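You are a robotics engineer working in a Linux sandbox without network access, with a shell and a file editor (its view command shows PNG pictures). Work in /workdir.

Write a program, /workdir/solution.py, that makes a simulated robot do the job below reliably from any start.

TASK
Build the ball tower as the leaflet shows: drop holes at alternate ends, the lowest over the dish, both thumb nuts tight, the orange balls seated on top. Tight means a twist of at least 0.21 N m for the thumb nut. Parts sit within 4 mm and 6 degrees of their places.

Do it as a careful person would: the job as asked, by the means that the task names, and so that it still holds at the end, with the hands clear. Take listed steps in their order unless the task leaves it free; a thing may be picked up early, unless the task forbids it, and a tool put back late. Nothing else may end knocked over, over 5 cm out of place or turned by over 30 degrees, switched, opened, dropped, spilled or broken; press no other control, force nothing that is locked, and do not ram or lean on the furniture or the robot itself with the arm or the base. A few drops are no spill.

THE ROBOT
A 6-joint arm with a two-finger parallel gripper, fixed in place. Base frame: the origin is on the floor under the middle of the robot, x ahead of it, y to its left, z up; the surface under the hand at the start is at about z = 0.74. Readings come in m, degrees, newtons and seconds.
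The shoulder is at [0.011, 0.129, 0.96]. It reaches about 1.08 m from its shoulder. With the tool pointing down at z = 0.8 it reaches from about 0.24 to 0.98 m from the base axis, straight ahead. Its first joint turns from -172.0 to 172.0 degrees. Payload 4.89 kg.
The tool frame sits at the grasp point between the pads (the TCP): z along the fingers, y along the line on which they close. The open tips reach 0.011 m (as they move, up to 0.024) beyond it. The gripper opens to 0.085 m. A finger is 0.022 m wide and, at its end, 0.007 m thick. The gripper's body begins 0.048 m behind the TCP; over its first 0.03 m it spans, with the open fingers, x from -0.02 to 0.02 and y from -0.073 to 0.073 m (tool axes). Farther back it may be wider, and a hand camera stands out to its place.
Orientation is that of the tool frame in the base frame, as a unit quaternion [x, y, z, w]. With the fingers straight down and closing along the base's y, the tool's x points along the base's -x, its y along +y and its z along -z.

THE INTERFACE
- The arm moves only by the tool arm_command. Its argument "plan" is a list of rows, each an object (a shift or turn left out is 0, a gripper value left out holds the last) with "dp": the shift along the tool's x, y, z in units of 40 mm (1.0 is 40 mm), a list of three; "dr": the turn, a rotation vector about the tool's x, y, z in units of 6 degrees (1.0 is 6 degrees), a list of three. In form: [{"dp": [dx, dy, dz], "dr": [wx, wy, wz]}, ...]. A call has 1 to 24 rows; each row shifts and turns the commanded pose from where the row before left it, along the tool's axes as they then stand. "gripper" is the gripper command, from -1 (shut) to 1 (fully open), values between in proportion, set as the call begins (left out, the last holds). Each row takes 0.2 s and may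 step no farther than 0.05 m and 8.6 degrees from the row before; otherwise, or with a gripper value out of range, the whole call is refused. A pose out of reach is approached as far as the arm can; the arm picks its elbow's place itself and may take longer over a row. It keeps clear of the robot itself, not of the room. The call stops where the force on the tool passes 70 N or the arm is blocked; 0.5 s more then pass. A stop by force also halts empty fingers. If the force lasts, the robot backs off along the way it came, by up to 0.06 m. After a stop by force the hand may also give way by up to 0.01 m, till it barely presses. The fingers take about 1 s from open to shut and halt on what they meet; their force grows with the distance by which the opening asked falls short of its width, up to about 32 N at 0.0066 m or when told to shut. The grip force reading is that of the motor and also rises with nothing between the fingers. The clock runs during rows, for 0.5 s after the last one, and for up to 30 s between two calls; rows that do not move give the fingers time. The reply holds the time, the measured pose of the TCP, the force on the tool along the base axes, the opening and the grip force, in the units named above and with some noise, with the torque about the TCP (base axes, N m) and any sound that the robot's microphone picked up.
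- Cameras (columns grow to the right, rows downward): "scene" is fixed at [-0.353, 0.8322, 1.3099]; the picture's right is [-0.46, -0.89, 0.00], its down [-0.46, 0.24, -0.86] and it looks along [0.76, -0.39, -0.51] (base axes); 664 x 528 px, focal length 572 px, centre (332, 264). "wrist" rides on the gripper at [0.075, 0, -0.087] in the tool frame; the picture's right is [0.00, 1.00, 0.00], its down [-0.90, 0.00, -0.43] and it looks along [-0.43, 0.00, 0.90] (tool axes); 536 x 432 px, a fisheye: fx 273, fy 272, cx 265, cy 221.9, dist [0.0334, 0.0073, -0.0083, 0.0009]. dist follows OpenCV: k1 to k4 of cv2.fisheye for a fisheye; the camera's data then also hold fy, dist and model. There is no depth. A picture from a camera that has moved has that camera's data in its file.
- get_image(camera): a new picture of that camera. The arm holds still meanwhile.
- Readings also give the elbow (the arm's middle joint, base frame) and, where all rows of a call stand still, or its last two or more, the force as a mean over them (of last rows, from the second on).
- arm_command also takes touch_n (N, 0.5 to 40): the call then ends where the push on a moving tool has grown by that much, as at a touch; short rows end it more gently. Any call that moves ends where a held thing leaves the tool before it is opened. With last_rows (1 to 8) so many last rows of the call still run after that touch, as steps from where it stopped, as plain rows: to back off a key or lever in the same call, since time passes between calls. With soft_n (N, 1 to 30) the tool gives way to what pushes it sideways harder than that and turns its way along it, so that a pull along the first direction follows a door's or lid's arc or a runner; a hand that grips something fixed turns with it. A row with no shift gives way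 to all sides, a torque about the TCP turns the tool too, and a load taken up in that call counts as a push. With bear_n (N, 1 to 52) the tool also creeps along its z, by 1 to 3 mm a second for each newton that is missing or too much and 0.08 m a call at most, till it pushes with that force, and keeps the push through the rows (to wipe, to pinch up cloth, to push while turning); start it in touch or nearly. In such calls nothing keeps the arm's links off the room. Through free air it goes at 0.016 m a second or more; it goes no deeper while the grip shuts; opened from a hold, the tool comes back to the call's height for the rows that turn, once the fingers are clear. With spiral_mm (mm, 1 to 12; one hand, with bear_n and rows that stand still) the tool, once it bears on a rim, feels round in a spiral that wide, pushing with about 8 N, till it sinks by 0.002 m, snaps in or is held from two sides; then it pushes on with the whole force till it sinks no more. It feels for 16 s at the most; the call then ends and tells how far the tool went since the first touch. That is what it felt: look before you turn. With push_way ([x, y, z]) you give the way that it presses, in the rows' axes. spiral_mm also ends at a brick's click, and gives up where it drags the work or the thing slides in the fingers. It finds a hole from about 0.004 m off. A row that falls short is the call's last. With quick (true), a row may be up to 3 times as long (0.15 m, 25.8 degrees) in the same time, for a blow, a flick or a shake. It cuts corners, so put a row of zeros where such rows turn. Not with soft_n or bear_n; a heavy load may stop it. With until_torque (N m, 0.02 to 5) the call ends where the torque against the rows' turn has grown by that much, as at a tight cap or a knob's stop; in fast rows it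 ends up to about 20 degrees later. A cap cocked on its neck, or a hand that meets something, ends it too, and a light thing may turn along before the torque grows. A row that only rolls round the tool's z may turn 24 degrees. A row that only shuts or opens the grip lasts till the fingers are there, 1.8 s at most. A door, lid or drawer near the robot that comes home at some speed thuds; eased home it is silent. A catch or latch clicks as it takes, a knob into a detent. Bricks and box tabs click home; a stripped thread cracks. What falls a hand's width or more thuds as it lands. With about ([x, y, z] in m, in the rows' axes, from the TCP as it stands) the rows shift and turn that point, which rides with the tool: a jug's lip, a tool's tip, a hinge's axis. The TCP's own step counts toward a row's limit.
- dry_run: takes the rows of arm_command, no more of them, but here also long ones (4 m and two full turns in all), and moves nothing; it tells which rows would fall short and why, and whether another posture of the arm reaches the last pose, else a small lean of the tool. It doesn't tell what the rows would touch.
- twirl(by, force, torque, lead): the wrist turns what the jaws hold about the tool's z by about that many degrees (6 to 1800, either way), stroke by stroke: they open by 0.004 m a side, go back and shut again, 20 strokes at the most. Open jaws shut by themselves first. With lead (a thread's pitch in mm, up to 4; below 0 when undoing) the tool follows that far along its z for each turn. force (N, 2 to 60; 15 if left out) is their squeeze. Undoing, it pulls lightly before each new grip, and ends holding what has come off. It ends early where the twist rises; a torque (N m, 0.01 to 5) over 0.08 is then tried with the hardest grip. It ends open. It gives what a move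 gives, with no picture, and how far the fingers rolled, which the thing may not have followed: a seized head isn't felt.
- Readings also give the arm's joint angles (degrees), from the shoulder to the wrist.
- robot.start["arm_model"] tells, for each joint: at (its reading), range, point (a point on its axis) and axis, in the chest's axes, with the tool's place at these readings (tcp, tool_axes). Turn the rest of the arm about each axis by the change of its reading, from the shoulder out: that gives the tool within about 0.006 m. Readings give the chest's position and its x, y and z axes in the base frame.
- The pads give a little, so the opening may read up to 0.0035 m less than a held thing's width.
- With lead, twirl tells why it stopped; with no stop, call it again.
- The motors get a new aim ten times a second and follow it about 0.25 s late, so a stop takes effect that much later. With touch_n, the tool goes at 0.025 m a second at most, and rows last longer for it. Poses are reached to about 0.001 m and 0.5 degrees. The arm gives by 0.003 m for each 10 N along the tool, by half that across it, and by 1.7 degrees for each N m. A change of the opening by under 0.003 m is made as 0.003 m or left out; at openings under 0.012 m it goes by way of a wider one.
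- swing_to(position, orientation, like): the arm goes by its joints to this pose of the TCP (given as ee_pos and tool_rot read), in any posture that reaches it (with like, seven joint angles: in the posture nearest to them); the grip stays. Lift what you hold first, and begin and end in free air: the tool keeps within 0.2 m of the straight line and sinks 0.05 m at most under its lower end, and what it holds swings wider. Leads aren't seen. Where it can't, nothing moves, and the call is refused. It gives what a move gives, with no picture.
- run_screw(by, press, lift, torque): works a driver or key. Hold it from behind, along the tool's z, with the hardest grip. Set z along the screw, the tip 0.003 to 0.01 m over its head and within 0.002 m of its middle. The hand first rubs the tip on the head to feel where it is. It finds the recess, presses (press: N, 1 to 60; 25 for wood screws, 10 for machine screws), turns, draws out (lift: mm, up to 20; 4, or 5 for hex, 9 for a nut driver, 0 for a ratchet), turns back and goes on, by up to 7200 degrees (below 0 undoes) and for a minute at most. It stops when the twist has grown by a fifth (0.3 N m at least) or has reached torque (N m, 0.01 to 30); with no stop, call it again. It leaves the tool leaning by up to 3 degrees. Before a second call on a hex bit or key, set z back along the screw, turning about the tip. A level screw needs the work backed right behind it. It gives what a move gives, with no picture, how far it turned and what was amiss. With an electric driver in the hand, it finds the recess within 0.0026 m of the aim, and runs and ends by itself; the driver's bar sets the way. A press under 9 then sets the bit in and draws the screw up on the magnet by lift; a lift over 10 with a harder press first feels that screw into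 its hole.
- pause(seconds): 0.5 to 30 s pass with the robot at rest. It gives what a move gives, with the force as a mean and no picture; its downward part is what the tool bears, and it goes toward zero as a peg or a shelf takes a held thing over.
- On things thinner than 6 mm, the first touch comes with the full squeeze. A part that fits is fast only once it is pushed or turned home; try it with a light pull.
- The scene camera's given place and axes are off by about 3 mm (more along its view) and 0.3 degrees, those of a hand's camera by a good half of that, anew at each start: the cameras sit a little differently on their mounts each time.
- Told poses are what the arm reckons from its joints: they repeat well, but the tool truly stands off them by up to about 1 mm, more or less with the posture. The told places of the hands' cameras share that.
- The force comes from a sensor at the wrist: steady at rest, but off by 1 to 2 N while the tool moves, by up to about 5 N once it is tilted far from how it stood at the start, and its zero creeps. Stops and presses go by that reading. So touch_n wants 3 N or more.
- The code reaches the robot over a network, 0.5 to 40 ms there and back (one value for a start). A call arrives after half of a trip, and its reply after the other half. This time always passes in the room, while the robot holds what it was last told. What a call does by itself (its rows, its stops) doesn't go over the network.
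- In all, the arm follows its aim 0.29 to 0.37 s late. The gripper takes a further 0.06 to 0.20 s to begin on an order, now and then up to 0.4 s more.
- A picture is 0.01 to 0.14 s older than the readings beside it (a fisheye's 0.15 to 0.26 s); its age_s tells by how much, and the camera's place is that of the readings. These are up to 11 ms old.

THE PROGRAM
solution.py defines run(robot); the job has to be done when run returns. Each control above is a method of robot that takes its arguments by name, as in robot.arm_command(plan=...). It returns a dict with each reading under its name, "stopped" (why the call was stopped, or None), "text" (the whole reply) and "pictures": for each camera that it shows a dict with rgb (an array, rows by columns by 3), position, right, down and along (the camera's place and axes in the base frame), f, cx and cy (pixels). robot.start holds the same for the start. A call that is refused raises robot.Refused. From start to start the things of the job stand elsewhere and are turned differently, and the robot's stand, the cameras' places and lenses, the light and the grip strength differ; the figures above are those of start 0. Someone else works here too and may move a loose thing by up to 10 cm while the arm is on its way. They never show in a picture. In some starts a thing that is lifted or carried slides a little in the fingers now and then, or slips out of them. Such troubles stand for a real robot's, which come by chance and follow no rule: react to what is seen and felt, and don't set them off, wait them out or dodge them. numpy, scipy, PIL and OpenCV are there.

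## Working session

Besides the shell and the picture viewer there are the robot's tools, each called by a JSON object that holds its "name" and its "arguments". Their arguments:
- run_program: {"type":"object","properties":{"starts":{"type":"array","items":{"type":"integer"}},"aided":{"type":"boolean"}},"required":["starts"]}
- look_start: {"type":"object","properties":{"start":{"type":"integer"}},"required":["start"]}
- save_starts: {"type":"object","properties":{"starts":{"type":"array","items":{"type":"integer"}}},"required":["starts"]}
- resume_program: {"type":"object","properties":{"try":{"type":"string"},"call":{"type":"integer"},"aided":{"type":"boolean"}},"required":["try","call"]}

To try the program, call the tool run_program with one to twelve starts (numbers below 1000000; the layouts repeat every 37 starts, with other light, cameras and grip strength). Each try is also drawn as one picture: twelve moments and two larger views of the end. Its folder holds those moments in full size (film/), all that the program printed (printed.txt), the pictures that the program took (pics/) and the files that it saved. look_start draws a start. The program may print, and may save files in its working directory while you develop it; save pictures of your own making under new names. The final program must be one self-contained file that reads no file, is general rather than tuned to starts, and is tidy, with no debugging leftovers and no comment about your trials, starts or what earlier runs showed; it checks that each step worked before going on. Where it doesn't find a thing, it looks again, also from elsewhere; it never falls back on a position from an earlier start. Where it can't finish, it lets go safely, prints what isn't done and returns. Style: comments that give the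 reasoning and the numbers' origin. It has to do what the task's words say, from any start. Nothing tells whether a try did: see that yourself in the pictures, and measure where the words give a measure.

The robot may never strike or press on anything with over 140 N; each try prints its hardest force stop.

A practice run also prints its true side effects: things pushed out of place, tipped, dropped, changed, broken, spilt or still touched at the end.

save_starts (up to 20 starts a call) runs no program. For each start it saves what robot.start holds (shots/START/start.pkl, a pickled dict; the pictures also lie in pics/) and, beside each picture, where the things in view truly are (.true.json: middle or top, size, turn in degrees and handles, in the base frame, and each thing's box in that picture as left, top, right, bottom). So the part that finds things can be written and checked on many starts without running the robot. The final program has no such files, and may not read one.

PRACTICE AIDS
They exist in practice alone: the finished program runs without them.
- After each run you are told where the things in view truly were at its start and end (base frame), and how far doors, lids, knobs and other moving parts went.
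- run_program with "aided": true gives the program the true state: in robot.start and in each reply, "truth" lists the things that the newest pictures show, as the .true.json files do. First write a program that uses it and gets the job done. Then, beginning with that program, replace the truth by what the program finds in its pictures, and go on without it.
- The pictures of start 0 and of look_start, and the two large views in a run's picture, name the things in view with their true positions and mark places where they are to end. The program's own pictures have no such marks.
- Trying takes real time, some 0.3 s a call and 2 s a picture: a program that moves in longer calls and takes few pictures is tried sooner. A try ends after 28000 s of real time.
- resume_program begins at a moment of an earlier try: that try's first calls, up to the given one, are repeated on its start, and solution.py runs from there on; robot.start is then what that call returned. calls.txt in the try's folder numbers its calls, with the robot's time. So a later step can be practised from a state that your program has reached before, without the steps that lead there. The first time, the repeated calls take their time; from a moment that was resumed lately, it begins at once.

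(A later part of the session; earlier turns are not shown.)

```bash
cd /workdir; cat src/a_head.py src/b_arm.py
```

```text
"""Builds the ball tower of the leaflet with one arm and its wrist camera."""
import copy
import itertools

import cv2
import numpy as np
from scipy import ndimage
from scipy.linalg import block_diag
from scipy.spatial.transform import Rotation

# Lengths are in metres and angles in degrees, in the robot's base frame.
# The kit's sizes were measured in rectified close-ups from the wrist camera.
TABLE = 0.74
# Flat-sided things: length, width and height. The leaflet's are those of its sloping face.
BOXES = {"base": (0.249, 0.079, 0.022), "ramp": (0.240, 0.034, 0.015), "bar": (0.240, 0.036, 0.028),
         "board": (0.190, 0.134, 0.008), "leaflet": (0.420, 0.300, 0.006)}
# Round things: radius and height.
ROUND = {"spacer": (0.009, 0.024), "nut": (0.014, 0.014), "dish": (0.0235, 0.016),
         "funnel": (0.026, 0.028), "ball": (0.0095, 0.019)}
# Half cross-sections: corners (distance from the middle, height), in mm, up the outside and down the inside.
PROFILES = {kind: np.array(corners) / 1000 for kind, corners in {
    "spacer": [(4.4, 0), (9, 0), (9, 24), (4.4, 24)],
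    "nut": [(4.4, 0), (7.4, 0), (7.4, 6), (14, 6), (14, 14), (4.4, 14)],
    "dish": [(0, 0), (23.5, 0), (23.5, 16), (21, 16), (21, 2.5), (0, 2.5)],
    "funnel": [(10.4, 0), (13.7, 0), (13.7, 8), (18, 8), (26, 16.5), (26, 28), (23.4, 28), (23.4, 17.5), (10.4, 9)],
    "ball": [(0, 0), (9.5, 9.5), (0, 19)],
    "ramp": [(17, 0), (17, 15)], "bar": [(9, 0), (18, 20), (18, 28)],
    "base": [(39.5, 0), (39.5, 22)], "board": [(67, 0), (67, 8)]}.items()}
# The tilts at which these cross-sections can come to rest after a fall.
TILTS = {"spacer": (0, 90), "nut": (0, 42, 90, 180), "dish": (0, 90, 180), "funnel": (0, 53, 90, 180), "ball": (0,),
         "ramp": (0, 90, -90, 180), "bar": (0, 66, -66, 90, -90, 180)}
ROD_X, ROD_RADIUS, ROD_TOP = 0.108, 0.004, TABLE + 0.223
PITCH = 1.25                        # of an M8 thread, in mm
THREAD_START = ROD_TOP - 0.011      # a nut slides on till its underside is here
THREAD_END = ROD_TOP - 0.0175       # here the rods grow thicker by a small step
DROP_X = 0.068                      # of the ring on the base, and of a ramp's drop hole
FUNNEL_X, SEATS_X = 0.050, (-0.022, -0.062)
BAR_PLATE, LEAFLET_SLOPE = 0.008, 60.0
# The ramps from the bottom up, as in the leaflet, with their hues.
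RAMPS = {"red": 2, "yellow": 46, "green": 130, "blue": 218}

KIT = {"base": 1, "ramp": 4, "bar": 1, "spacer": 8, "nut": 2, "dish": 1, "funnel": 1, "ball": 2}
OPEN = 0.085                        # the fingers' widest opening
TRAVEL = 1.06                       # TCP height at which a held part clears rods and leaflet
HOVER = 0.06                        # height from which the hand looks at a part before it takes it
# Arcs to take pictures from (radius, azimuths); the second set is for another look.
SWEEPS = [[(0.55, range(-48, 43, 18)), (0.8, range(39, -40, -13))],
          [(0.4, range(-60, 61, 20)), (0.64, range(54, -55, -12)), (0.82, range(-45, 46, 10))]]
# Where else to feel for a rod, toward the camera's side and along the closing line. Its chamfer takes
# up about 1.3 mm, and wriggling 1 mm more. One picture tells least about the first of these two ways.
SEARCH = np.array([(0, 0), (0, 0), (1, 0), (-1, 0), (2, 0), (-2, 0), (0, 1), (0, -1)]) * 0.0016

UP = np.array([0.0, 0.0, 1.0])


class Failed(Exception):
    """The job cannot go on; the text says why."""


class Mishap(Failed):
    """Something went wrong that a fresh look and another go may mend."""


def turn(vector):
    """Rotation matrix of a rotation vector in degrees."""
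    return Rotation.from_rotvec(vector, degrees=True).as_matrix()


def turn_between(a, b):
    """Rotation vector, in degrees and in a's axes, that takes frame a to frame b."""
    return Rotation.from_matrix(a.T @ b).as_rotvec(degrees=True)


def heading(angle):
    a = np.radians(angle)
    return np.stack([np.cos(a), np.sin(a), 0 * a], -1)


def bearing(vector):
    return np.degrees(np.arctan2(vector[1], vector[0]))


def wrap(angle):
    return (angle + 180) % 360 - 180


def unit(vector):
    return vector / np.maximum(np.linalg.norm(vector, axis=-1, keepdims=True), 1e-12)


def hand_frame(azimuth, lean=0.0, side=0.0):
    """Tool axes with the fingers down and the camera's side toward azimuth.

    side tips the closing line out of the level. A positive lean then tips the hand's
    body about that line, toward the camera's side.
    """
    x = heading(azimuth)
    return np.column_stack([x, np.cross(-UP, x), -UP]) @ turn([side, 0, 0]) @ turn([0, -lean, 0])


def way_up(frames):
    """The steepest way up between the pads. Along it, open fingers pass a thing without touching it."""
    closing = frames[..., 1]
    return unit(UP - closing[..., 2:] * closing)


# --------------------------------------------------------------------------------------
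# The arm: kinematics, its bulk, and ways through free air
# --------------------------------------------------------------------------------------

class Kinematics:
    """Closed-form model of the six joints, in the posture that the arm starts in."""

    def __init__(self, start):
        model = start["arm_model"]
        points = np.array(model["point"]) + start["chest position"]
        tcp = np.array(model["tcp"]) + start["chest position"]
        across = np.array(model["axis"][1])
        tool_z = np.array(model["tool_axes"][2])
        self.origin = points[0]
        # Shoulder, elbow and wrist lie in parallel planes, each offset along "across".
        self.offsets = (points[[1, 3, 5]] - self.origin) @ across
        flat = points - np.outer((points - self.origin) @ across, across)
        self.upper = np.linalg.norm(flat[3] - flat[1])
        self.fore = np.linalg.norm(flat[4] - flat[3])
        self.hand = (tcp - points[5]) @ tool_z
        self.link = np.linalg.norm(tcp - self.hand * tool_z - points[5])
        self.limits = np.array(model["range"])[[0, 1, 3, 4, 5, 6]]
        # Keep off the joints' stops, and off the stretched elbow where the arm tracks badly.
        self.limits += [3, -3]
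        self.limits[2, 0] = 8

    def polar(self, point):
        """Distance and bearing of a point from the first joint's axis."""
        offset = np.asarray(point)[:2] - self.origin[:2]
        return np.hypot(*offset), bearing(offset)

    def at(self, radius, azimuth, height):
        return np.append(self.origin[:2], height) + radius * heading(azimuth)

    def joints(self, points, frames):
        """Joint angles for tool poses (n x 3, n x 3 x 3); rows of NaN where out of reach."""
        points, frames = np.reshape(points, (-1, 3)), np.reshape(frames, (-1, 3, 3))
        x, z = frames[:, :, 0], frames[:, :, 2]
        wrist = points - self.hand * z - self.origin
        with np.errstate(invalid="ignore"):
            yaw = np.arctan2(wrist[:, 1], wrist[:, 0]) - np.arcsin(self.offsets[2] / np.hypot(*wrist.T[:2]))
            radial, across = heading(np.degrees(yaw)), heading(np.degrees(yaw) + 90)
            link = unit(np.cross(z, across))
            end = wrist - self.link * link
            out, up = np.sum(end * radial, 1), end[:, 2]
            elbow = np.arccos((out ** 2 + up ** 2 - self.upper ** 2 - self.fore ** 2) / (2 * self.upper * self.fore))
            shoulder = np.arctan2(out, up) - np.arctan2(self.fore * np.sin(elbow), self.upper + self.fore * np.cos(elbow))
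            pitch = shoulder + elbow + np.arctan2(link[:, 2], np.sum(link * radial, 1))
            roll = np.arctan2(np.sum(np.cross(-link, x) * z, 1), -np.sum(link * x, 1))
            q = np.degrees(np.column_stack([yaw, shoulder, elbow, pitch, np.arccos(np.sum(z * across, 1)), roll]))
            q[~np.all((q >= self.limits[:, 0]) & (q <= self.limits[:, 1]), 1)] = np.nan
        return q

    def chain(self, q):
        """Shoulder, elbow and forearm's end (in the first joint's plane), across, link, TCP, frame."""
        q = np.reshape(q, (-1, 6))
        radial, across = heading(q[:, 0]), heading(q[:, 0] + 90)
        a = np.radians(q)[:, :, None]

        def along(angle):
            return np.sin(angle) * radial + np.cos(angle) * UP

        elbow = self.origin + self.upper * along(a[:, 1])
        end = elbow + self.fore * along(a[:, 1] + a[:, 2])
        link = along(a[:, 1] + a[:, 2] - a[:, 3] + np.pi / 2)
        z = np.cos(a[:, 4]) * across + np.sin(a[:, 4]) * np.cross(across, link)
        x = -np.cos(a[:, 5]) * link - np.sin(a[:, 5]) * np.cross(z, link)
        tcp = end + self.offsets[2] * across + self.link * link + self.hand * z
        return elbow, end, across, link, tcp, np.stack([x, np.cross(z, x), z], -1)

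    def pose(self, q):
        return self.chain(q)[-2:]

    def links(self, q):
        """Centres (n x m x 3) and radii of balls that cover the arm down to the flange."""
        elbow, end, across, link, _, _ = self.chain(q)
        shoulder_off, elbow_off, wrist_off = self.offsets
        balls = [(self.origin + t * (elbow - self.origin) + shoulder_off * across, 0.062) for t in np.linspace(0.5, 1, 6)]
        balls += [(elbow + off * across, 0.066) for off in np.linspace(elbow_off, shoulder_off + 0.03, 4)]
        balls += [(elbow + t * (end - elbow) + elbow_off * across, 0.062) for t in np.linspace(0.1, 1, 10)]
        balls += [(end + off * across, 0.06) for off in (-0.03, 0.04)]
        balls += [(end + off * across, 0.05) for off in (0.085, wrist_off)]
        balls += [(end + wrist_off * across + t * link, 0.05) for t in (-0.025, 0.05, 0.1, 0.12)]
        return np.stack([centre for centre, _ in balls], 1), np.array([radius for _, radius in balls])


def tip_reach(gap):
    """How far the finger tips stand beyond the TCP: they swing on links 57 mm long."""
    return 0.024 - 0.057 + np.sqrt(0.057 ** 2 - (gap / 2 - 0.005) ** 2)


def hand_balls(gap):
    """Balls (x, y, z, radius in the tool frame) that cover the hand at this opening."""
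    tip, half = tip_reach(gap), gap / 2
    finger = [(x, half + 0.0035, tip - 0.004, 0.004) for x in (-0.008, -0.003, 0.003, 0.008)]
    finger += [(x, half + 0.0055, tip - 0.013, 0.006) for x in (-0.006, 0.006)]
    finger += [(x, half + 0.008, tip - 0.025, 0.008) for x in (-0.005, 0.005)]
    finger += [(x, half + 0.014, tip - 0.043, 0.014) for x in (-0.005, 0.005)]
    finger += [(0, half / 2 + 0.035, -0.045, 0.019), (0, 0.052, -0.072, 0.022), (0, 0.02, -0.07, 0.023)]
    body = [(0, 0, z, 0.042) for z in (-0.11, -0.135, -0.16, -0.185, -0.215)] + [(0, 0, -0.242, 0.05)]
    camera = [(0.082, 0, -0.1, 0.028), (0.052, 0, -0.115, 0.018)]
    # Opposite the camera, a box stands out from the body.
    box = [(-0.044, y, z, 0.016) for y in (-0.009, 0.009) for z in (-0.091, -0.105, -0.119)] + [(-0.036, 0, -0.178, 0.011)]
    return np.array(finger + [(x, -y, z, r) for x, y, z, r in finger] + body + camera + box)


class Solid:
    """An obstacle: a box whose outline in its own x-y plane is widened by a radius."""

    def __init__(self, centre, frame, half, radius=0.0):
        self.centre, self.frame = np.asarray(centre, float), frame
        self.half, self.radius = np.asarray(half, float), radius
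        self.top = self.centre[2] + np.abs(frame[2]) @ self.half

    def distance(self, points):
        d = np.abs((points - self.centre) @ self.frame) - self.half
        plan = np.linalg.norm(np.maximum(d[..., :2], 0), axis=-1) + np.minimum(d[..., :2].max(-1), 0) - self.radius
        return np.hypot(np.maximum(plan, 0), np.maximum(d[..., 2], 0)) + np.minimum(np.maximum(plan, d[..., 2]), 0)


def clearance(kin, q, balls, solids):
    """Least distance to the solids, for each row of q, of the hand's balls and of the arm's links."""
    tcp, frames = kin.pose(q)
    hand = tcp[:, None] + np.einsum("nij,mj->nmi", frames, balls[:, :3])
    arm, radii = kin.links(q)
    # Finger tips work right down at the table, so only the bigger balls keep their distance from it.
    hand_gap = np.min(hand[..., 2] - balls[:, 3] - TABLE + 0.05 * (balls[:, 3] < 0.015), 1)
    arm_gap = (arm[..., 2] - radii - TABLE).min(1)
    for solid in solids:
        near = solid.distance(tcp) < (0.16 if solid.top < TABLE + 0.04 else 0.4)
        hand_gap[near] = np.minimum(hand_gap[near], (solid.distance(hand[near]) - balls[:, 3]).min(1))
        if solid.top > TABLE + 0.04:
            arm_gap = np.minimum(arm_gap, (solid.distance(arm) - radii).min(1))
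    return hand_gap, arm_gap


def joint_line(a, b, step=1.0):
    """Joint angles evenly from a to b; the wrist joints sweep less room per degree."""
    count = int(np.max(np.abs(b - a) * [1, 1, 1, 0.5, 0.5, 0.25]) / step) + 2
    return a + np.linspace(0, 1, count)[:, None] * (b - a)


def straight_line(p0, frame0, p1, frame1, step=0.008, turn_step=3.0):
    """Tool poses evenly along a straight line, both ends included."""
    spin = turn_between(frame0, frame1)
    count = int(max(np.linalg.norm(p1 - p0) / step, np.linalg.norm(spin) / turn_step)) + 2
    t = np.linspace(0, 1, count)[:, None]
    return p0 + t * (p1 - p0), frame0 @ turn(t * spin)


def is_clear(kin, path, balls, solids, ends):
    """Whether a path of joint angles keeps off the solids. It may be a piece of the way between two ends."""
    end_gaps = np.minimum(*clearance(kin, ends, balls, solids))
    away = np.linalg.norm(kin.pose(path)[0][:, None] - kin.pose(ends)[0], axis=2)
    # Moving, the arm lags and strays; near the two ends it is slow and may be as close as there.
    wanted = np.minimum(0.02, np.min(np.minimum(end_gaps, 0.012) - 0.004 + 0.08 * away, 1))
    return np.all(np.minimum(*clearance(kin, path, balls, solids)) > wanted)


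def level_paths(kin, p0, frame0, p1, frame1):
    """Joint angles along a straight line on which the hand turns about the upright, one way round or the other."""
    short = wrap(bearing(frame1[:, 1]) - bearing(frame0[:, 1]))
    rest = turn_between(turn(short * UP) @ frame0, frame1)
    for swing in (short, short - np.copysign(360, short)):
        t = np.linspace(0, 1, int(max(np.linalg.norm(p1 - p0) / 0.008, abs(swing) / 3, np.linalg.norm(rest) / 3)) + 2)[:, None]
        path = kin.joints(p0 + t * (p1 - p0), turn(t * swing * UP) @ frame0 @ turn(t * rest))
        if not np.isnan(path).any() and np.abs(np.diff(path, axis=0)).max() < 12:
            yield path


def route(kin, start, goal, balls, solids):
    """Joint angles to pass through from start to goal, or None. Long ways go over the top of things."""
    ends, frames = kin.pose([start, goal])

    def is_free(a, b):
        return is_clear(kin, joint_line(a, b), balls, solids, np.array([start, goal]))

    if (np.hypot(*(ends[0] - ends[1])[:2]) < 0.05 or ends[:, 2].min() > TRAVEL - 0.06) and is_free(start, goal):
        return [goal]

    def ways_up(q, point, frame):
        radius, azimuth = kin.polar(point)
        upright = hand_frame(bearing(np.cross(frame[:, 1], -UP)))
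        for back, rise, aside in itertools.product((0, 0.05, 0.1, 0.18, 0.3), (0, 0.06), (0, 8, -8, 16, -16)):
            for axes in (frame, upright):
                above = kin.joints(kin.at(radius - back, azimuth + aside, TRAVEL + rise), turn([0, 0, aside]) @ axes)[0]
                if not np.isnan(above[0]) and is_free(q, above):
                    yield above

    for count in (1, 12):
        firsts, lasts = (list(itertools.islice(ways_up(*end), count)) for end in zip((start, goal), ends, frames))
        for first, last in itertools.product(firsts, lasts):
            if is_free(first, last):
                return [first] * int(ends[0, 2] < TRAVEL - 0.06 or not is_free(start, last)) + [last, goal]
            points, axes = kin.pose((first + last) / 2)
            middle = kin.joints(kin.at(0.55, kin.polar(points[0])[1], TRAVEL + 0.08), axes)[0]
            if not np.isnan(middle[0]) and is_free(first, middle) and is_free(middle, last):
                return [first, middle, last, goal]
    return None


class Arm:
    """Moves the tool and keeps the latest readings."""

    def __init__(self, robot):
        self.robot, self.kin = robot, Kinematics(robot.start)
        self.note(robot.start)

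    def note(self, reply):
        self.reply = reply
        self.p = np.array(reply["ee_pos"])
        self.frame = Rotation.from_quat(reply["tool_rot"]).as_matrix()
        self.q = np.array(reply["joint angles"])[[0, 1, 3, 4, 5, 6]]
        self.gap, self.stopped = reply["finger_gap"], reply["stopped"]
        self.force = np.array(reply.get("mean force", reply["contact_force"]))
        self.torque = np.array(reply["torque"])
        return reply

    def follow(self, points, frames, still=0, gap=None, **options):
        """One row to each pose in turn, then rows that stand still. False if a call was stopped."""
        rows, p, frame = [], self.p, self.frame
        for point, goal in zip(points, frames):
            rows.append({"dp": list(frame.T @ (point - p) / 0.04), "dr": list(turn_between(frame, goal) / 6)})
            p, frame = point, goal
        rows += [{"dp": [0, 0, 0]}] * still
        if gap is not None:
            options["gripper"] = float(np.clip(2 * gap / OPEN - 1, -1, 1))
        for chunk in np.array_split(np.arange(len(rows)), (len(rows) + 23) // 24):
            self.note(self.robot.arm_command(plan=[rows[i] for i in chunk], **options))
            if self.stopped:
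                return False
        return True

    def line(self, point, frame=None, step=0.03, **options):
        frame = self.frame if frame is None else frame
        points, frames = straight_line(self.p, self.frame, np.asarray(point, float), frame, step, 6.0)
        return self.follow(points[1:], frames[1:], **options)

    def through(self, path, step=0.042, **options):
        """Along a path of joint angles, easing in and out."""
        points, frames = self.kin.pose(path)
        # The model and the arm's own reckoning differ a little; fade that out along the way.
        points += np.linspace(1, 0, len(path))[:, None] * (self.p - points[0])
        turns = Rotation.from_matrix(frames[:-1].transpose(0, 2, 1) @ frames[1:]).magnitude()
        # Sinking at 0.055 m a second, a hand that met a rod's top would stay under 140 N.
        sinking = -np.diff(points[:, 2]) * (points[1:, 2] < TRAVEL - 0.02)
        cost = np.maximum.reduce([np.linalg.norm(np.diff(points, axis=0), axis=1) / step, np.degrees(turns) / 7.2,
                                  np.abs(np.diff(path, axis=0)).max(1) / 9.0, sinking / 0.011])
        done = np.concatenate([[0], np.cumsum(cost + 1e-9)])
        speeds = np.ones(int(done[-1]) + 2)
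        speeds[[0, -1]] = 0.5
        marks = np.cumsum(speeds) / speeds.sum() * done[-1]
        at = [np.column_stack([np.interp(marks, done, column) for column in table.T]) for table in (points, path)]
        return self.follow(at[0], self.kin.pose(at[1])[1], **options)

    def wait(self, rows=3, **options):
        return self.follow([], [], still=rows, **options)
```

```bash
cd /workdir; cat src/c_vision.py
```

```text
# --------------------------------------------------------------------------------------
# Pictures, outlines of the parts, and fitting the one to the other
# --------------------------------------------------------------------------------------

def camera_axes(picture):
    return np.column_stack([picture["right"], picture["down"], picture["along"]])


class Mount:
    """How the wrist camera sits in the tool's frame: as told, and how far that is off."""

    def __init__(self, picture, tcp, frame):
        self.told_place, self.told_axes = (picture["position"] - tcp) @ frame, frame.T @ camera_axes(picture)
        self.set(np.zeros(6))

    def set(self, error):
        self.error = error
        self.place, self.axes = self.told_place + self.told_axes @ error[:3], self.told_axes @ turn(error[3:])


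class View:
    """A wrist picture. The camera is placed by the TCP's reading, so that what it sees and where
    the hand goes share the same errors; only its axes are told more finely than the tool's."""

    def __init__(self, picture, tcp, gap, mount):
        self.data, self.mount = picture, mount
        self.tcp, self.frame = tcp, camera_axes(picture) @ mount.told_axes.T
        self.image = cv2.GaussianBlur(picture["rgb"].astype(np.float32), (0, 0), 0.6)
        self.free = self.unhidden(gap)
        # The share of each pixel's surroundings that is burnt out to white.
        self.glare = cv2.blur(np.float32(self.image.min(2) > 244), (25, 25))

    @property
    def eye(self):
        return self.tcp + self.frame @ self.mount.place

    @property
    def axes(self):
        return self.frame @ self.mount.axes

    def project(self, points):
        """Pixels of points, by OpenCV's fisheye model."""
        d = self.data
        local = (points - self.eye) @ self.axes
        radius = np.hypot(local[..., 0], local[..., 1])
        angle = np.minimum(np.arctan2(radius, local[..., 2]), 1.4)
        scale = angle * np.polyval([*d["dist"][::-1], 1], angle ** 2) / np.maximum(radius, 1e-9)
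        return local[..., :2] * scale[..., None] * [d["f"], d["fy"]] + [d["cx"], d["cy"]]

    def unhidden(self, gap):
        """Mask of the pixels that show the room, not the hand or the lens's dark corners."""
        mask = np.zeros(self.image.shape[:2], np.uint8)
        cv2.circle(mask, (int(self.data["cx"]), int(self.data["cy"])), int(1.08 * self.data["f"]), 1, -1)
        mask[:3], mask[-3:], mask[:, :3], mask[:, -3:] = 0, 0, 0, 0
        tip, half = tip_reach(gap), gap / 2
        # Boxes round a finger, the links behind it, and the palm: x reach, y from and to, z from and to.
        boxes = [(0.0115, half, half + 0.009, tip - 0.04, tip), (0.009, half, half + 0.017, tip - 0.04, tip - 0.012),
                 (0.02, half - 0.002, half + 0.046, tip - 0.06, tip - 0.038),
                 (0.02, half / 2 - 0.004, 0.073, -0.07, tip - 0.056), (0.021, 0, 0.04, -0.07, -0.05)]
        for (x, y0, y1, z0, z1), sign in itertools.product(boxes, (1, -1)):
            corners = np.array(list(itertools.product((-x, x), (sign * y0, sign * y1), (z0, z1))))
            pixels = self.project(self.tcp + corners @ self.frame.T)
            cv2.fillConvexPoly(mask, cv2.convexHull(np.int32(pixels + 0.5)), 0)
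        return cv2.erode(mask, np.ones((3, 3), np.uint8))

    def without(self, solid):
        """This view with something in the foreground masked out."""
        twin = copy.copy(self)
        half = solid.half + [solid.radius + 0.001, solid.radius + 0.001, 0.001]
        if solid.radius:
            rim = np.vstack([arc(z * UP, half[0], 16)[:, :3] for z in (-half[2], half[2])])
        else:
            rim = np.array(list(itertools.product(np.linspace(-1, 1, 9), (-1, 1), (-1, 1)))) * half
        twin.free = self.free.copy()
        cv2.fillConvexPoly(twin.free, cv2.convexHull(np.int32(self.project(solid.centre + rim @ solid.frame.T) + 0.5)), 0)
        return twin

    def index(self, pixels):
        pixels = np.clip(pixels + 0.5, 0, np.array(self.free.shape[::-1]) - 1).astype(int)
        return pixels[..., 1], pixels[..., 0]

    def shows(self, pixels):
        return self.free[self.index(pixels)] > 0

    def colours(self, pixels):
        flat = np.float32(pixels).reshape(-1, pixels.shape[-2], 2)
        return cv2.remap(self.image, flat, None, cv2.INTER_LINEAR).reshape(*pixels.shape[:-1], 3)


# An outline is a table with a row for each sample: the point, the direction along the
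# edge, and its style: any edge, one that is darker on its left, a dark line or a bright line.
EDGE, HOLE, PRINT, RIM = range(4)


def segment(a, b, count, style=EDGE):
    a, b = np.array(a, float), np.array(b, float)
    points = a + ((np.arange(count) + 0.5) / count)[:, None] * (b - a)
    return np.column_stack([points, np.tile(unit(b - a), (count, 1)), np.full(count, style)])


def arc(centre, radius, count, style=EDGE, middle=0.0, span=360.0):
    angles = middle + span * ((np.arange(count) + 0.5) / count - 0.5)
    return np.column_stack([centre + radius * heading(angles), heading(angles + 90), np.full(count, style)])


def placed(rows, origin, frame=np.eye(3)):
    return np.column_stack([rows[:, :3] @ frame.T + origin, rows[:, 3:6] @ frame.T, rows[:, 6]])


def slab_outline(eye, size, thickness):
    """The edges of the face of a slab that is toward the eye, and the far edges of those sides that it sees."""
    middle = (size[2] - thickness / 2) * UP
    # The narrow faces are only taken where the eye is over 60 degrees off the wide ones.
    roll = turn([90 * round(bearing([(eye - middle)[2] * 1.7, -eye[1]]) / 90), 0, 0])
    eye, size = (eye - middle) @ roll, np.abs([*size[:2], thickness] @ roll)
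    corners = np.array([(1, -1, 1), (1, 1, 1), (-1, 1, 1), (-1, -1, 1)]) * size / 2
    rows = []
    for a, b in zip(corners, np.roll(corners, -1, 0)):
        top = segment(a, b, int(np.linalg.norm(b - a) / 0.007) + 3)
        sight = eye - top[:, :3]
        # The angle that the side fills. Under 0.009 (2.5 px) its two edges blur into one.
        width = size[2] * (sight @ np.cross(top[0, 3:6], UP)) / np.sum(sight ** 2, 1)
        rows += [top[(width < 0.001) | (width > 0.009)], placed(top[width > 0.009], -size[2] * UP)]
    return placed(np.vstack(rows), middle, roll)


def holes_outline(eye, holes, bottom, top):
    """The mouths of holes (x, radius) through a slab, on whichever face the eye sees well."""
    rise = unit(eye - (bottom + top) / 2 * UP)[2]
    if abs(rise) < 0.2:
        return []
    face = (top * UP, np.eye(3)) if rise > 0 else (bottom * UP, turn([180, 0, 0]))
    return [placed(arc([x, 0, 0], radius, int(7 + 1200 * radius), HOLE), *face) for x, radius in holes]


def tube_outline(eye, radius, height, bore, count=24, style=HOLE):
    """A tube that stands on the origin: its two sides, its rims, and the bore's mouth."""
    toward, off = bearing(eye), np.hypot(*eye[:2])
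    near = np.degrees(np.arccos(min(1, radius / max(off, 1e-6))))
    rows = []
    for z, facing in ((height, eye[2] - height), (0, -eye[2])):
        rise = facing / np.linalg.norm(eye - z * UP)
        if rise > 0.2:
            mouth = arc(z * UP, bore, count * 2 // 3, style)
            mouth[:, 3:6] *= 1 if z else -1
            rows += [arc(z * UP, radius, count), mouth]
        elif near > 30:
            rows.append(arc(z * UP, radius, count // 3, EDGE, toward, 1.5 * near))
    sides = int(height * off / np.linalg.norm(eye) / 0.003)
    if near > 30 and sides:
        rows += [segment(foot, foot + height * UP, sides) for foot in radius * heading(toward + np.array([near, -near]))]
    return np.vstack(rows)


def turned_outline(eye, profile):
    """All the rims and flanks of a round thing that the thing itself does not hide from the eye."""
    rows = [arc(z * UP, radius, int(8 + 1200 * radius)) for radius, z in profile if radius]
    for (r0, z0), (r1, z1) in zip(profile, profile[1:]):
        # Sights graze a cone this far round from the side that faces the eye.
        cosine = (r0 + (eye[2] - z0) * (r1 - r0) / (z1 - z0)) / max(np.hypot(*eye[:2]), 1e-6) if z1 > z0 else 1
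        for way in heading(bearing(eye) + np.degrees(np.arccos(cosine)) * np.array([1, -1])) if abs(cosine) < 1 else ():
            rows.append(segment(r0 * way + z0 * UP, r1 * way + z1 * UP, int((z1 - z0) / 0.003) + 1))
    rows = np.vstack(rows)
    # Each sight is followed through a drawing of the cross-section, at 4 px to the millimetre.
    body = cv2.erode(cv2.fillPoly(np.zeros((160, 160), np.uint8), [np.int32(profile * 4000 + 8)], 1), np.ones((3, 3)))
    sights = rows[:, None, :3] + np.linspace(0.001, 0.055, 55)[:, None] * unit(eye - rows[:, None, :3])
    across, up = np.int32(np.clip(np.array([np.hypot(*sights.T[:2]), sights.T[2]]) * 4000 + 8, 0, 159))
    return rows[~body[up, across].any(0)]


def ball_outline(eye, radius=0.0095):
    sight = eye - radius * UP
    axis = unit(sight)
    side = unit(np.cross(axis, [0.3, 1, 0]))
    sine = radius / np.linalg.norm(sight)
    return placed(arc(radius * sine * UP, radius * np.sqrt(1 - sine ** 2), 24), radius * UP,
                  np.column_stack([side, np.cross(axis, side), axis]))


def ramp_outline(eye):
    top, rise = BOXES["ramp"][2], unit(eye)[2]
    holes = [(-ROD_X, 0.0044), (ROD_X, 0.0044)] + [(DROP_X, 0.0105)] * int(rise < 0)
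    rows = [slab_outline(eye, BOXES["ramp"], top)] + holes_outline(eye, holes, 0, top)
    if rise > 0.2:
        # The channel: square at its shallow end, round about the drop hole.
        rows += [segment([-0.0845, 0.0105, top], [-0.0845, -0.0105, top], 6), arc([DROP_X, 0, top], 0.0105, 12, HOLE, 0, 170)]
        rows += [segment([-0.06, y, top], [DROP_X, y, top], 14) for y in (-0.0105, 0.0105)]
    return np.vstack(rows)


def bar_outline(eye):
    top, rise = BOXES["bar"][2], unit(eye)[2]
    holes = [(FUNNEL_X, 0.014), (SEATS_X[0], 0.006), (SEATS_X[1], 0.006)] + [(-ROD_X, 0.0043), (ROD_X, 0.0043)] * int(rise > 0)
    rows = [slab_outline(eye, BOXES["bar"], BAR_PLATE)] + holes_outline(eye, holes, top - BAR_PLATE, top)
    # From above, the plate hides the two legs that it stands on.
    for foot in np.array([[-ROD_X, 0, 0], [ROD_X, 0, 0]]) if eye[2] < 0.6 * abs(eye[1]) else ():
        rows.append(placed(tube_outline(eye - foot, 0.009, top - BAR_PLATE, 0.0044), foot))
    return np.vstack(rows)


def base_outline(eye):
    top = BOXES["base"][2]
    return np.vstack([slab_outline(eye, BOXES["base"], top), arc([DROP_X, 0, top], 0.0264, 40, PRINT)])


def leaflet_outline(eye):
    """The leaflet's edges; its foot lies along x and it leans back toward y."""
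    width, length, foot = BOXES["leaflet"]
    right, up = np.array([width / 2, 0, 0]), length * turn([LEAFLET_SLOPE, 0, 0])[:, 1]
    corners = np.array([-right, right, right + up, -right + up]) + foot * UP
    return np.vstack([segment(a, b, 25) for a, b in zip(corners, np.roll(corners, -1, 0))])


def nut_outline(eye):
    """Only the upper face: the lower edge is rounded and stands on a collar."""
    top = ROUND["nut"][1] * UP
    return np.vstack([arc(top, 0.0136, 32), arc(top, 0.0044, 20, HOLE)])


def rim_outline(eye, kind):
    """The white rim, 2.6 mm thick, of dish or funnel. From afar it is one line."""
    radius, height = ROUND[kind]
    if np.linalg.norm(eye) > 0.2:
        return arc(height * UP, radius - 0.0013, 40, RIM)
    outer = arc(height * UP, radius, 32, HOLE) * [1, 1, 1, -1, -1, -1, 1]
    return np.vstack([outer, arc(height * UP, radius - 0.0026, 32, HOLE)])


def funnel_outline(eye):
    """The rim, and both ends of the spout's bore as far as the eye can look in."""
    def seen_through(rows, radius, height):
        crossing = rows[:, :3] + (eye - rows[:, :3]) * (height - rows[:, 2:3]) / (eye[2] - rows[:, 2:3])
        return rows[np.hypot(*crossing.T[:2]) < radius - 0.001]

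    (radius, height), bore, throat = ROUND["funnel"], 0.0104, 0.009
    spout = arc(throat * UP, bore, 24)
    if np.linalg.norm(eye) < 0.2:
        spout = np.vstack([spout, seen_through(arc(0 * UP, bore, 32), bore, throat)])
    return np.vstack([rim_outline(eye, "funnel"), seen_through(spout, radius - 0.0026, height)])


OUTLINES = {
    "base": base_outline,
    "ramp": ramp_outline,
    "bar": bar_outline,
    "board": lambda eye: slab_outline(eye, BOXES["board"], BOXES["board"][2]),
    "leaflet": leaflet_outline,
    "spacer": lambda eye: tube_outline(eye, 0.0088, 0.024, 0.0044),
    "nut": nut_outline,
    "nut on rod": lambda eye: nut_outline(eye)[:32],       # the rod fills its bore
    "dish": lambda eye: rim_outline(eye, "dish"),
    "funnel": funnel_outline,
    "ball": ball_outline,
}


class Part:
    """A thing of the kit. Its origin is the middle of its underside; long parts lie along their x."""

    def __init__(self, kind, origin, frame=np.eye(3), name=None):
        self.kind, self.name, self.shape = kind, name or kind, kind
        self.origin, self.frame = np.array(origin, float), frame
        self.match = 0.0

    def at(self, *local):
        return self.origin + np.array(local).squeeze() @ self.frame.T

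    def moved(self, change, pivot=None):
        """A copy, shifted by change[:3] and turned by change[3:] (base axes) about a point."""
        pivot = self.centre if pivot is None else pivot
        spin = turn(change[3:])
        return self.carried(pivot + change[:3] - spin @ pivot, spin)

    def carried(self, point, frame):
        """Where a part that is given in the tool's frame is, with the tool at this pose."""
        twin = copy.copy(self)
        twin.origin, twin.frame = point + frame @ self.origin, frame @ self.frame
        return twin

    def in_tool(self, point, frame):
        return self.carried(-point @ frame, frame.T)

    @property
    def yaw(self):
        return bearing(self.frame[:, 0])

    @property
    def height(self):
        return (BOXES.get(self.kind) or ROUND[self.kind])[-1]

    @property
    def centre(self):
        return self.at(0, 0, self.height / 2)

    @property
    def rolled(self):
        """Whether it is a spacer that lies on its side."""
        return self.kind == "spacer" and bool(abs(self.frame[2, 2]) < 0.7)

    @property
    def lying(self):
        """Whether it is more than 5 degrees off the upright."""
        return bool(self.frame[2, 2] < 0.996)

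    @property
    def tilt(self):
        """As resting takes it."""
        return bearing([self.frame[2, 2], np.hypot(*self.frame[2, :2]) if self.kind in ROUND else self.frame[2, 1]])

    @property
    def floor(self):
        """The height of its lowest point."""
        out, up = PROFILES[self.kind].T
        if self.kind == "ball":
            return self.centre[2] - out.max()
        if self.kind in ROUND:
            return self.origin[2] + np.min(up * self.frame[2, 2] - out * np.hypot(*self.frame[2, :2]))
        ends = BOXES[self.kind][0] / 2 * abs(self.frame[2, 0])
        return self.origin[2] + np.min(up * self.frame[2, 2] - out * abs(self.frame[2, 1])) - ends

    @property
    def band(self):
        """Where the pads can hold it, which is where it is widest: that width, and the band's thickness and height."""
        out, up = PROFILES[self.kind].T
        return 2 * out.max(), np.ptp(up[out == out.max()]), np.mean(up[out == out.max()])

    @property
    def waist(self):
        return self.at(0, 0, self.band[2])

    def outline(self, eye):
        if self.lying and self.kind in ("nut", "dish", "funnel"):
            return turned_outline(eye, PROFILES[self.kind])
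        return OUTLINES[self.shape](eye)

    def solid(self):
        if self.kind == "leaflet":
            # The face, and the stand behind it as a thick slab.
            frame, half = self.frame @ turn([LEAFLET_SLOPE, 0, 0]), np.array([*BOXES["leaflet"][:2], 0.15]) / 2
            return Solid(self.at(0, 0, self.height) + frame @ (half * [0, 1, -1]), frame, half)
        if self.kind in ROUND:
            return Solid(self.centre, self.frame, [0, 0, self.height / 2], ROUND[self.kind][0])
        return Solid(self.centre, self.frame, np.array(BOXES[self.kind]) / 2)


def resting(kind, point, yaw=0.0, tilt=0.0, floor=TABLE, name=None):
    """A part with its band over a point. A round one is tilted toward yaw, a long one about its length."""
    part = Part(kind, 0 * UP, turn([0, 0, yaw]) @ turn([0, tilt, 0] if kind in ROUND else [tilt, 0, 0]), name)
    part.origin = np.append(point[:2] - part.waist[:2], floor - part.floor)
    return part


def in_sight(rows, eye, solids):
    """The samples of an outline that none of the solids hides from the eye."""
    for solid in solids:
        sights = rows[:, None, :3] + np.linspace(0, 1, 60)[:, None] * (eye - rows[:, None, :3])
        rows = rows[solid.distance(sights).min(1) > 0]
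    return rows


class Tower(Part):
    """The base with its two rods, and the parts built onto it so far, in its own frame."""

    def __init__(self, base):
        super().__init__("base", base.origin, base.frame)
        self.built, self.rods_only = [], False

    @property
    def stack(self):
        return max([self.height] + [part.origin[2] + part.height for part in self.built if part.kind in BOXES])

    def parts(self):
        return [part.carried(self.origin, self.frame) for part in self.built]

    def outline(self, eye):
        """The rods' upper ends, and the base's board and top level as far as the stack leaves them in sight."""
        top, rows = ROD_TOP - TABLE, []
        for foot in np.array([[-ROD_X, 0, 0], [ROD_X, 0, 0]]):
            rows.append(arc(foot + top * UP, ROD_RADIUS - 0.001, 16))       # inside the tip's chamfer
            for side in foot + ROD_RADIUS * heading(bearing(eye - foot) + np.array([88, -88])):
                rows.append(segment(side + (top - 0.002) * UP, side + (top - 0.06) * UP, 12))
        rows = np.vstack(rows + [base_outline(eye)] * (not self.rods_only))
        if self.stack > self.height:
            rows = in_sight(rows, eye, [Solid(self.stack / 2 * UP, np.eye(3), [0.122, 0.019, self.stack / 2])])
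        for level in [part for part in self.built if part.kind in BOXES and not self.rods_only][-1:]:
            own = placed(level.outline((eye - level.origin) @ level.frame), level.origin, level.frame)
            rows = np.vstack([rows, own[np.hypot(np.abs(own[:, 0]) - ROD_X, own[:, 1]) > 0.014]])
        return in_sight(rows, eye, [part.solid() for part in self.built if part.kind in ("nut", "ball", "funnel")])

    def solids(self):
        half = (ROD_TOP - TABLE) / 2
        rods = [Solid(self.at(x, 0, half), self.frame, [0, 0, half], ROD_RADIUS) for x in (-ROD_X, ROD_X)]
        others = [part.solid() for part in self.parts() if part.kind == "dish" or part.centre[2] > TABLE + self.stack]
        return rods + others + [self.solid(), self.stack_solid()]

    def stack_solid(self):
        return Solid(self.at(0, 0, self.stack / 2), self.frame, [0.12, 0.018, self.stack / 2])


def find_edges(part, view, reach):
    """Looks for the part's outline within reach pixels of where it should be.

    Gives, for the samples in view: their places on the part, the edge's normal in the
    picture, the pixel where the edge was found, its distance in pixels, and its clarity (0 to 1).
    """
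    rows = part.outline((view.eye - part.origin) @ part.frame)
    pixels = view.project(part.at(rows[:, :3]))
    along = unit(view.project(part.at(rows[:, :3] + 1e-4 * rows[:, 3:6])) - pixels)
    normal = along[:, ::-1] * [-1, 1]
    seen = view.shows(pixels + 2 * normal) & view.shows(pixels - 2 * normal)
    seen &= np.minimum(*(view.image[view.index(pixels + side * normal)].min(1) for side in (-2, 2))) < 246
    rows, pixels, normal = rows[seen], pixels[seen], normal[seen]
    if not len(rows):
        return np.zeros((0, 3)), normal, pixels, np.zeros(0), np.zeros(0)
    steps = np.arange(-np.ceil(2 * reach) - 5, np.ceil(2 * reach) + 6) / 2
    probes = pixels[:, None] + steps[None, :, None] * normal[:, None]
    profile = view.colours(probes)
    slope = profile[:, 5:-3] - profile[:, 3:-5]
    dip = (profile[:, 8:] + profile[:, :-8]).mean(2) / 2 - profile[:, 4:-4].mean(2)
    strength = np.choose(np.int32(rows[:, 6:]), [np.sqrt(np.mean(slope ** 2, 2)), slope.mean(2), dip, -dip])
    strength = np.maximum(strength, 0) * view.shows(probes[:, 4:-4])
    steps = steps[4:-4]
    peak = (strength[:, 1:-1] >= strength[:, :-2]) & (strength[:, 1:-1] >= strength[:, 2:])
    best = 1 + np.argmax(peak * np.sqrt(strength[:, 1:-1]) * np.exp(-(steps[1:-1] / reach) ** 2), 1)
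    index = np.arange(len(rows))
    before, top, after = (strength[index, best + k] for k in (-1, 0, 1))
    offset = steps[best] + np.clip(0.25 * (before - after) / np.minimum(before - 2 * top + after, -1e-6), -0.25, 0.25)
    # Grain alone gives slopes of about 2 grey levels a pixel, a plain edge 8 and more.
    clarity = np.clip((top - 2) / 6, 0, 1) * peak[index, best - 1]
    return rows[:, :3], normal, pixels + offset[:, None] * normal, offset, clarity


def misses(part, view, edges):
    places, normal, found = edges[:3]
    return np.sum((view.project(part.at(places).reshape(-1, 3)) - found) * normal, 1)


def edge_weights(edges, reach):
    offset, clarity = edges[3:]
    return np.sqrt(clarity / (1 + (offset / (0.35 * reach)) ** 2))


def match(part, views):
    """The share of the outline that has a clear edge within about a pixel."""
    edges = [find_edges(part, view, 1.5) for view in views]
    hits = np.concatenate([[]] + [e[4] * np.exp(-(e[3] / 0.9) ** 2) for e in edges])
    return hits.sum() / (len(hits) + 4)


# Ways in which a part may differ from a guess: one row for each, scaled by how much is likely.
ON_TABLE = np.diag([0.02, 0.02, 0, 0, 0, 10.0])[[0, 1, 5]]


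def fit(part, views, freedom=ON_TABLE, reaches=(6, 4, 2.5, 1.5, 1.5), pivot=None):
    """Moves a copy of the part till its outline lies on the edges in the pictures."""
    amount = np.zeros(len(freedom))
    for reach in reaches:
        trials = [part.moved((amount + 1e-3 * nudge) @ freedom, pivot) for nudge in np.eye(len(freedom) + 1, len(freedom), -1)]
        rows = [np.zeros((0, len(trials)))]
        for view in views:
            edges = find_edges(trials[0], view, reach)
            rows.append(np.column_stack([misses(trial, view, edges) for trial in trials]) * edge_weights(edges, reach)[:, None])
        rows = np.vstack(rows)
        slopes = (rows[:, 1:] - rows[:, :1]) / 1e-3
        amount -= np.linalg.solve(slopes.T @ slopes + np.eye(len(amount)), slopes.T @ rows[:, 0] + amount)
    result = part.moved(amount @ freedom, pivot)
    result.match = match(result, views)
    return result


def calibrate(sightings, mount):
    """Fits the camera's mount together with the parts; sightings pairs each part with its views.

    The part is first fitted in each view alone, so that the right edges are taken however far
    the views disagree.
    """
    parts, edges = [part for part, _ in sightings], []
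    for part, seen_in in sightings:
        alone = [(fit(part, [view]), view) for view in seen_in]
        edges.append([(view, find_edges(own, view, 1.5)) for own, view in alone if own.match > 0.65])
    spread = np.array([0.002] * 3 + [0.2] * 3)  # how far the told mount is said to be off

    def residuals(i, part):
        return np.concatenate([[]] + [edge_weights(e, 1.5) * misses(part, view, e) for view, e in edges[i]])

    def with_mount(change):
        mount.set(mount.error + change * spread)
        return [residuals(i, part) for i, part in enumerate(parts)]

    for tolerance in (100, 2, 1, 0.7):
        now = with_mount(np.zeros(6))
        nudged = [with_mount(1e-2 * step) for step in np.diff(np.eye(7, 6, -1), axis=0)]
        with_mount(-1e-2 * np.eye(6)[5])
        # Samples along one edge err alike, so they count for less against what was told.
        normal, right = 9 * np.eye(6 + 3 * len(parts)), np.zeros(6 + 3 * len(parts))
        right[:6] = 9 * mount.error / spread
        for i, part in enumerate(parts):
            slopes = np.column_stack([row[i] - now[i] for row in nudged]
                                     + [residuals(i, part.moved(1e-2 * way)) - now[i] for way in ON_TABLE]) / 1e-2
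            weighted = slopes.T / (1 + (now[i] / tolerance) ** 2)
            index = np.r_[:6, 6 + 3 * i:9 + 3 * i]
            normal[np.ix_(index, index)] += weighted @ slopes
            right[index] += weighted @ now[i]
        change = -np.linalg.solve(normal, right)
        parts = [part.moved(change[6 + 3 * i:9 + 3 * i] @ ON_TABLE) for i, part in enumerate(parts)]
        with_mount(change[:6])
    return parts
```

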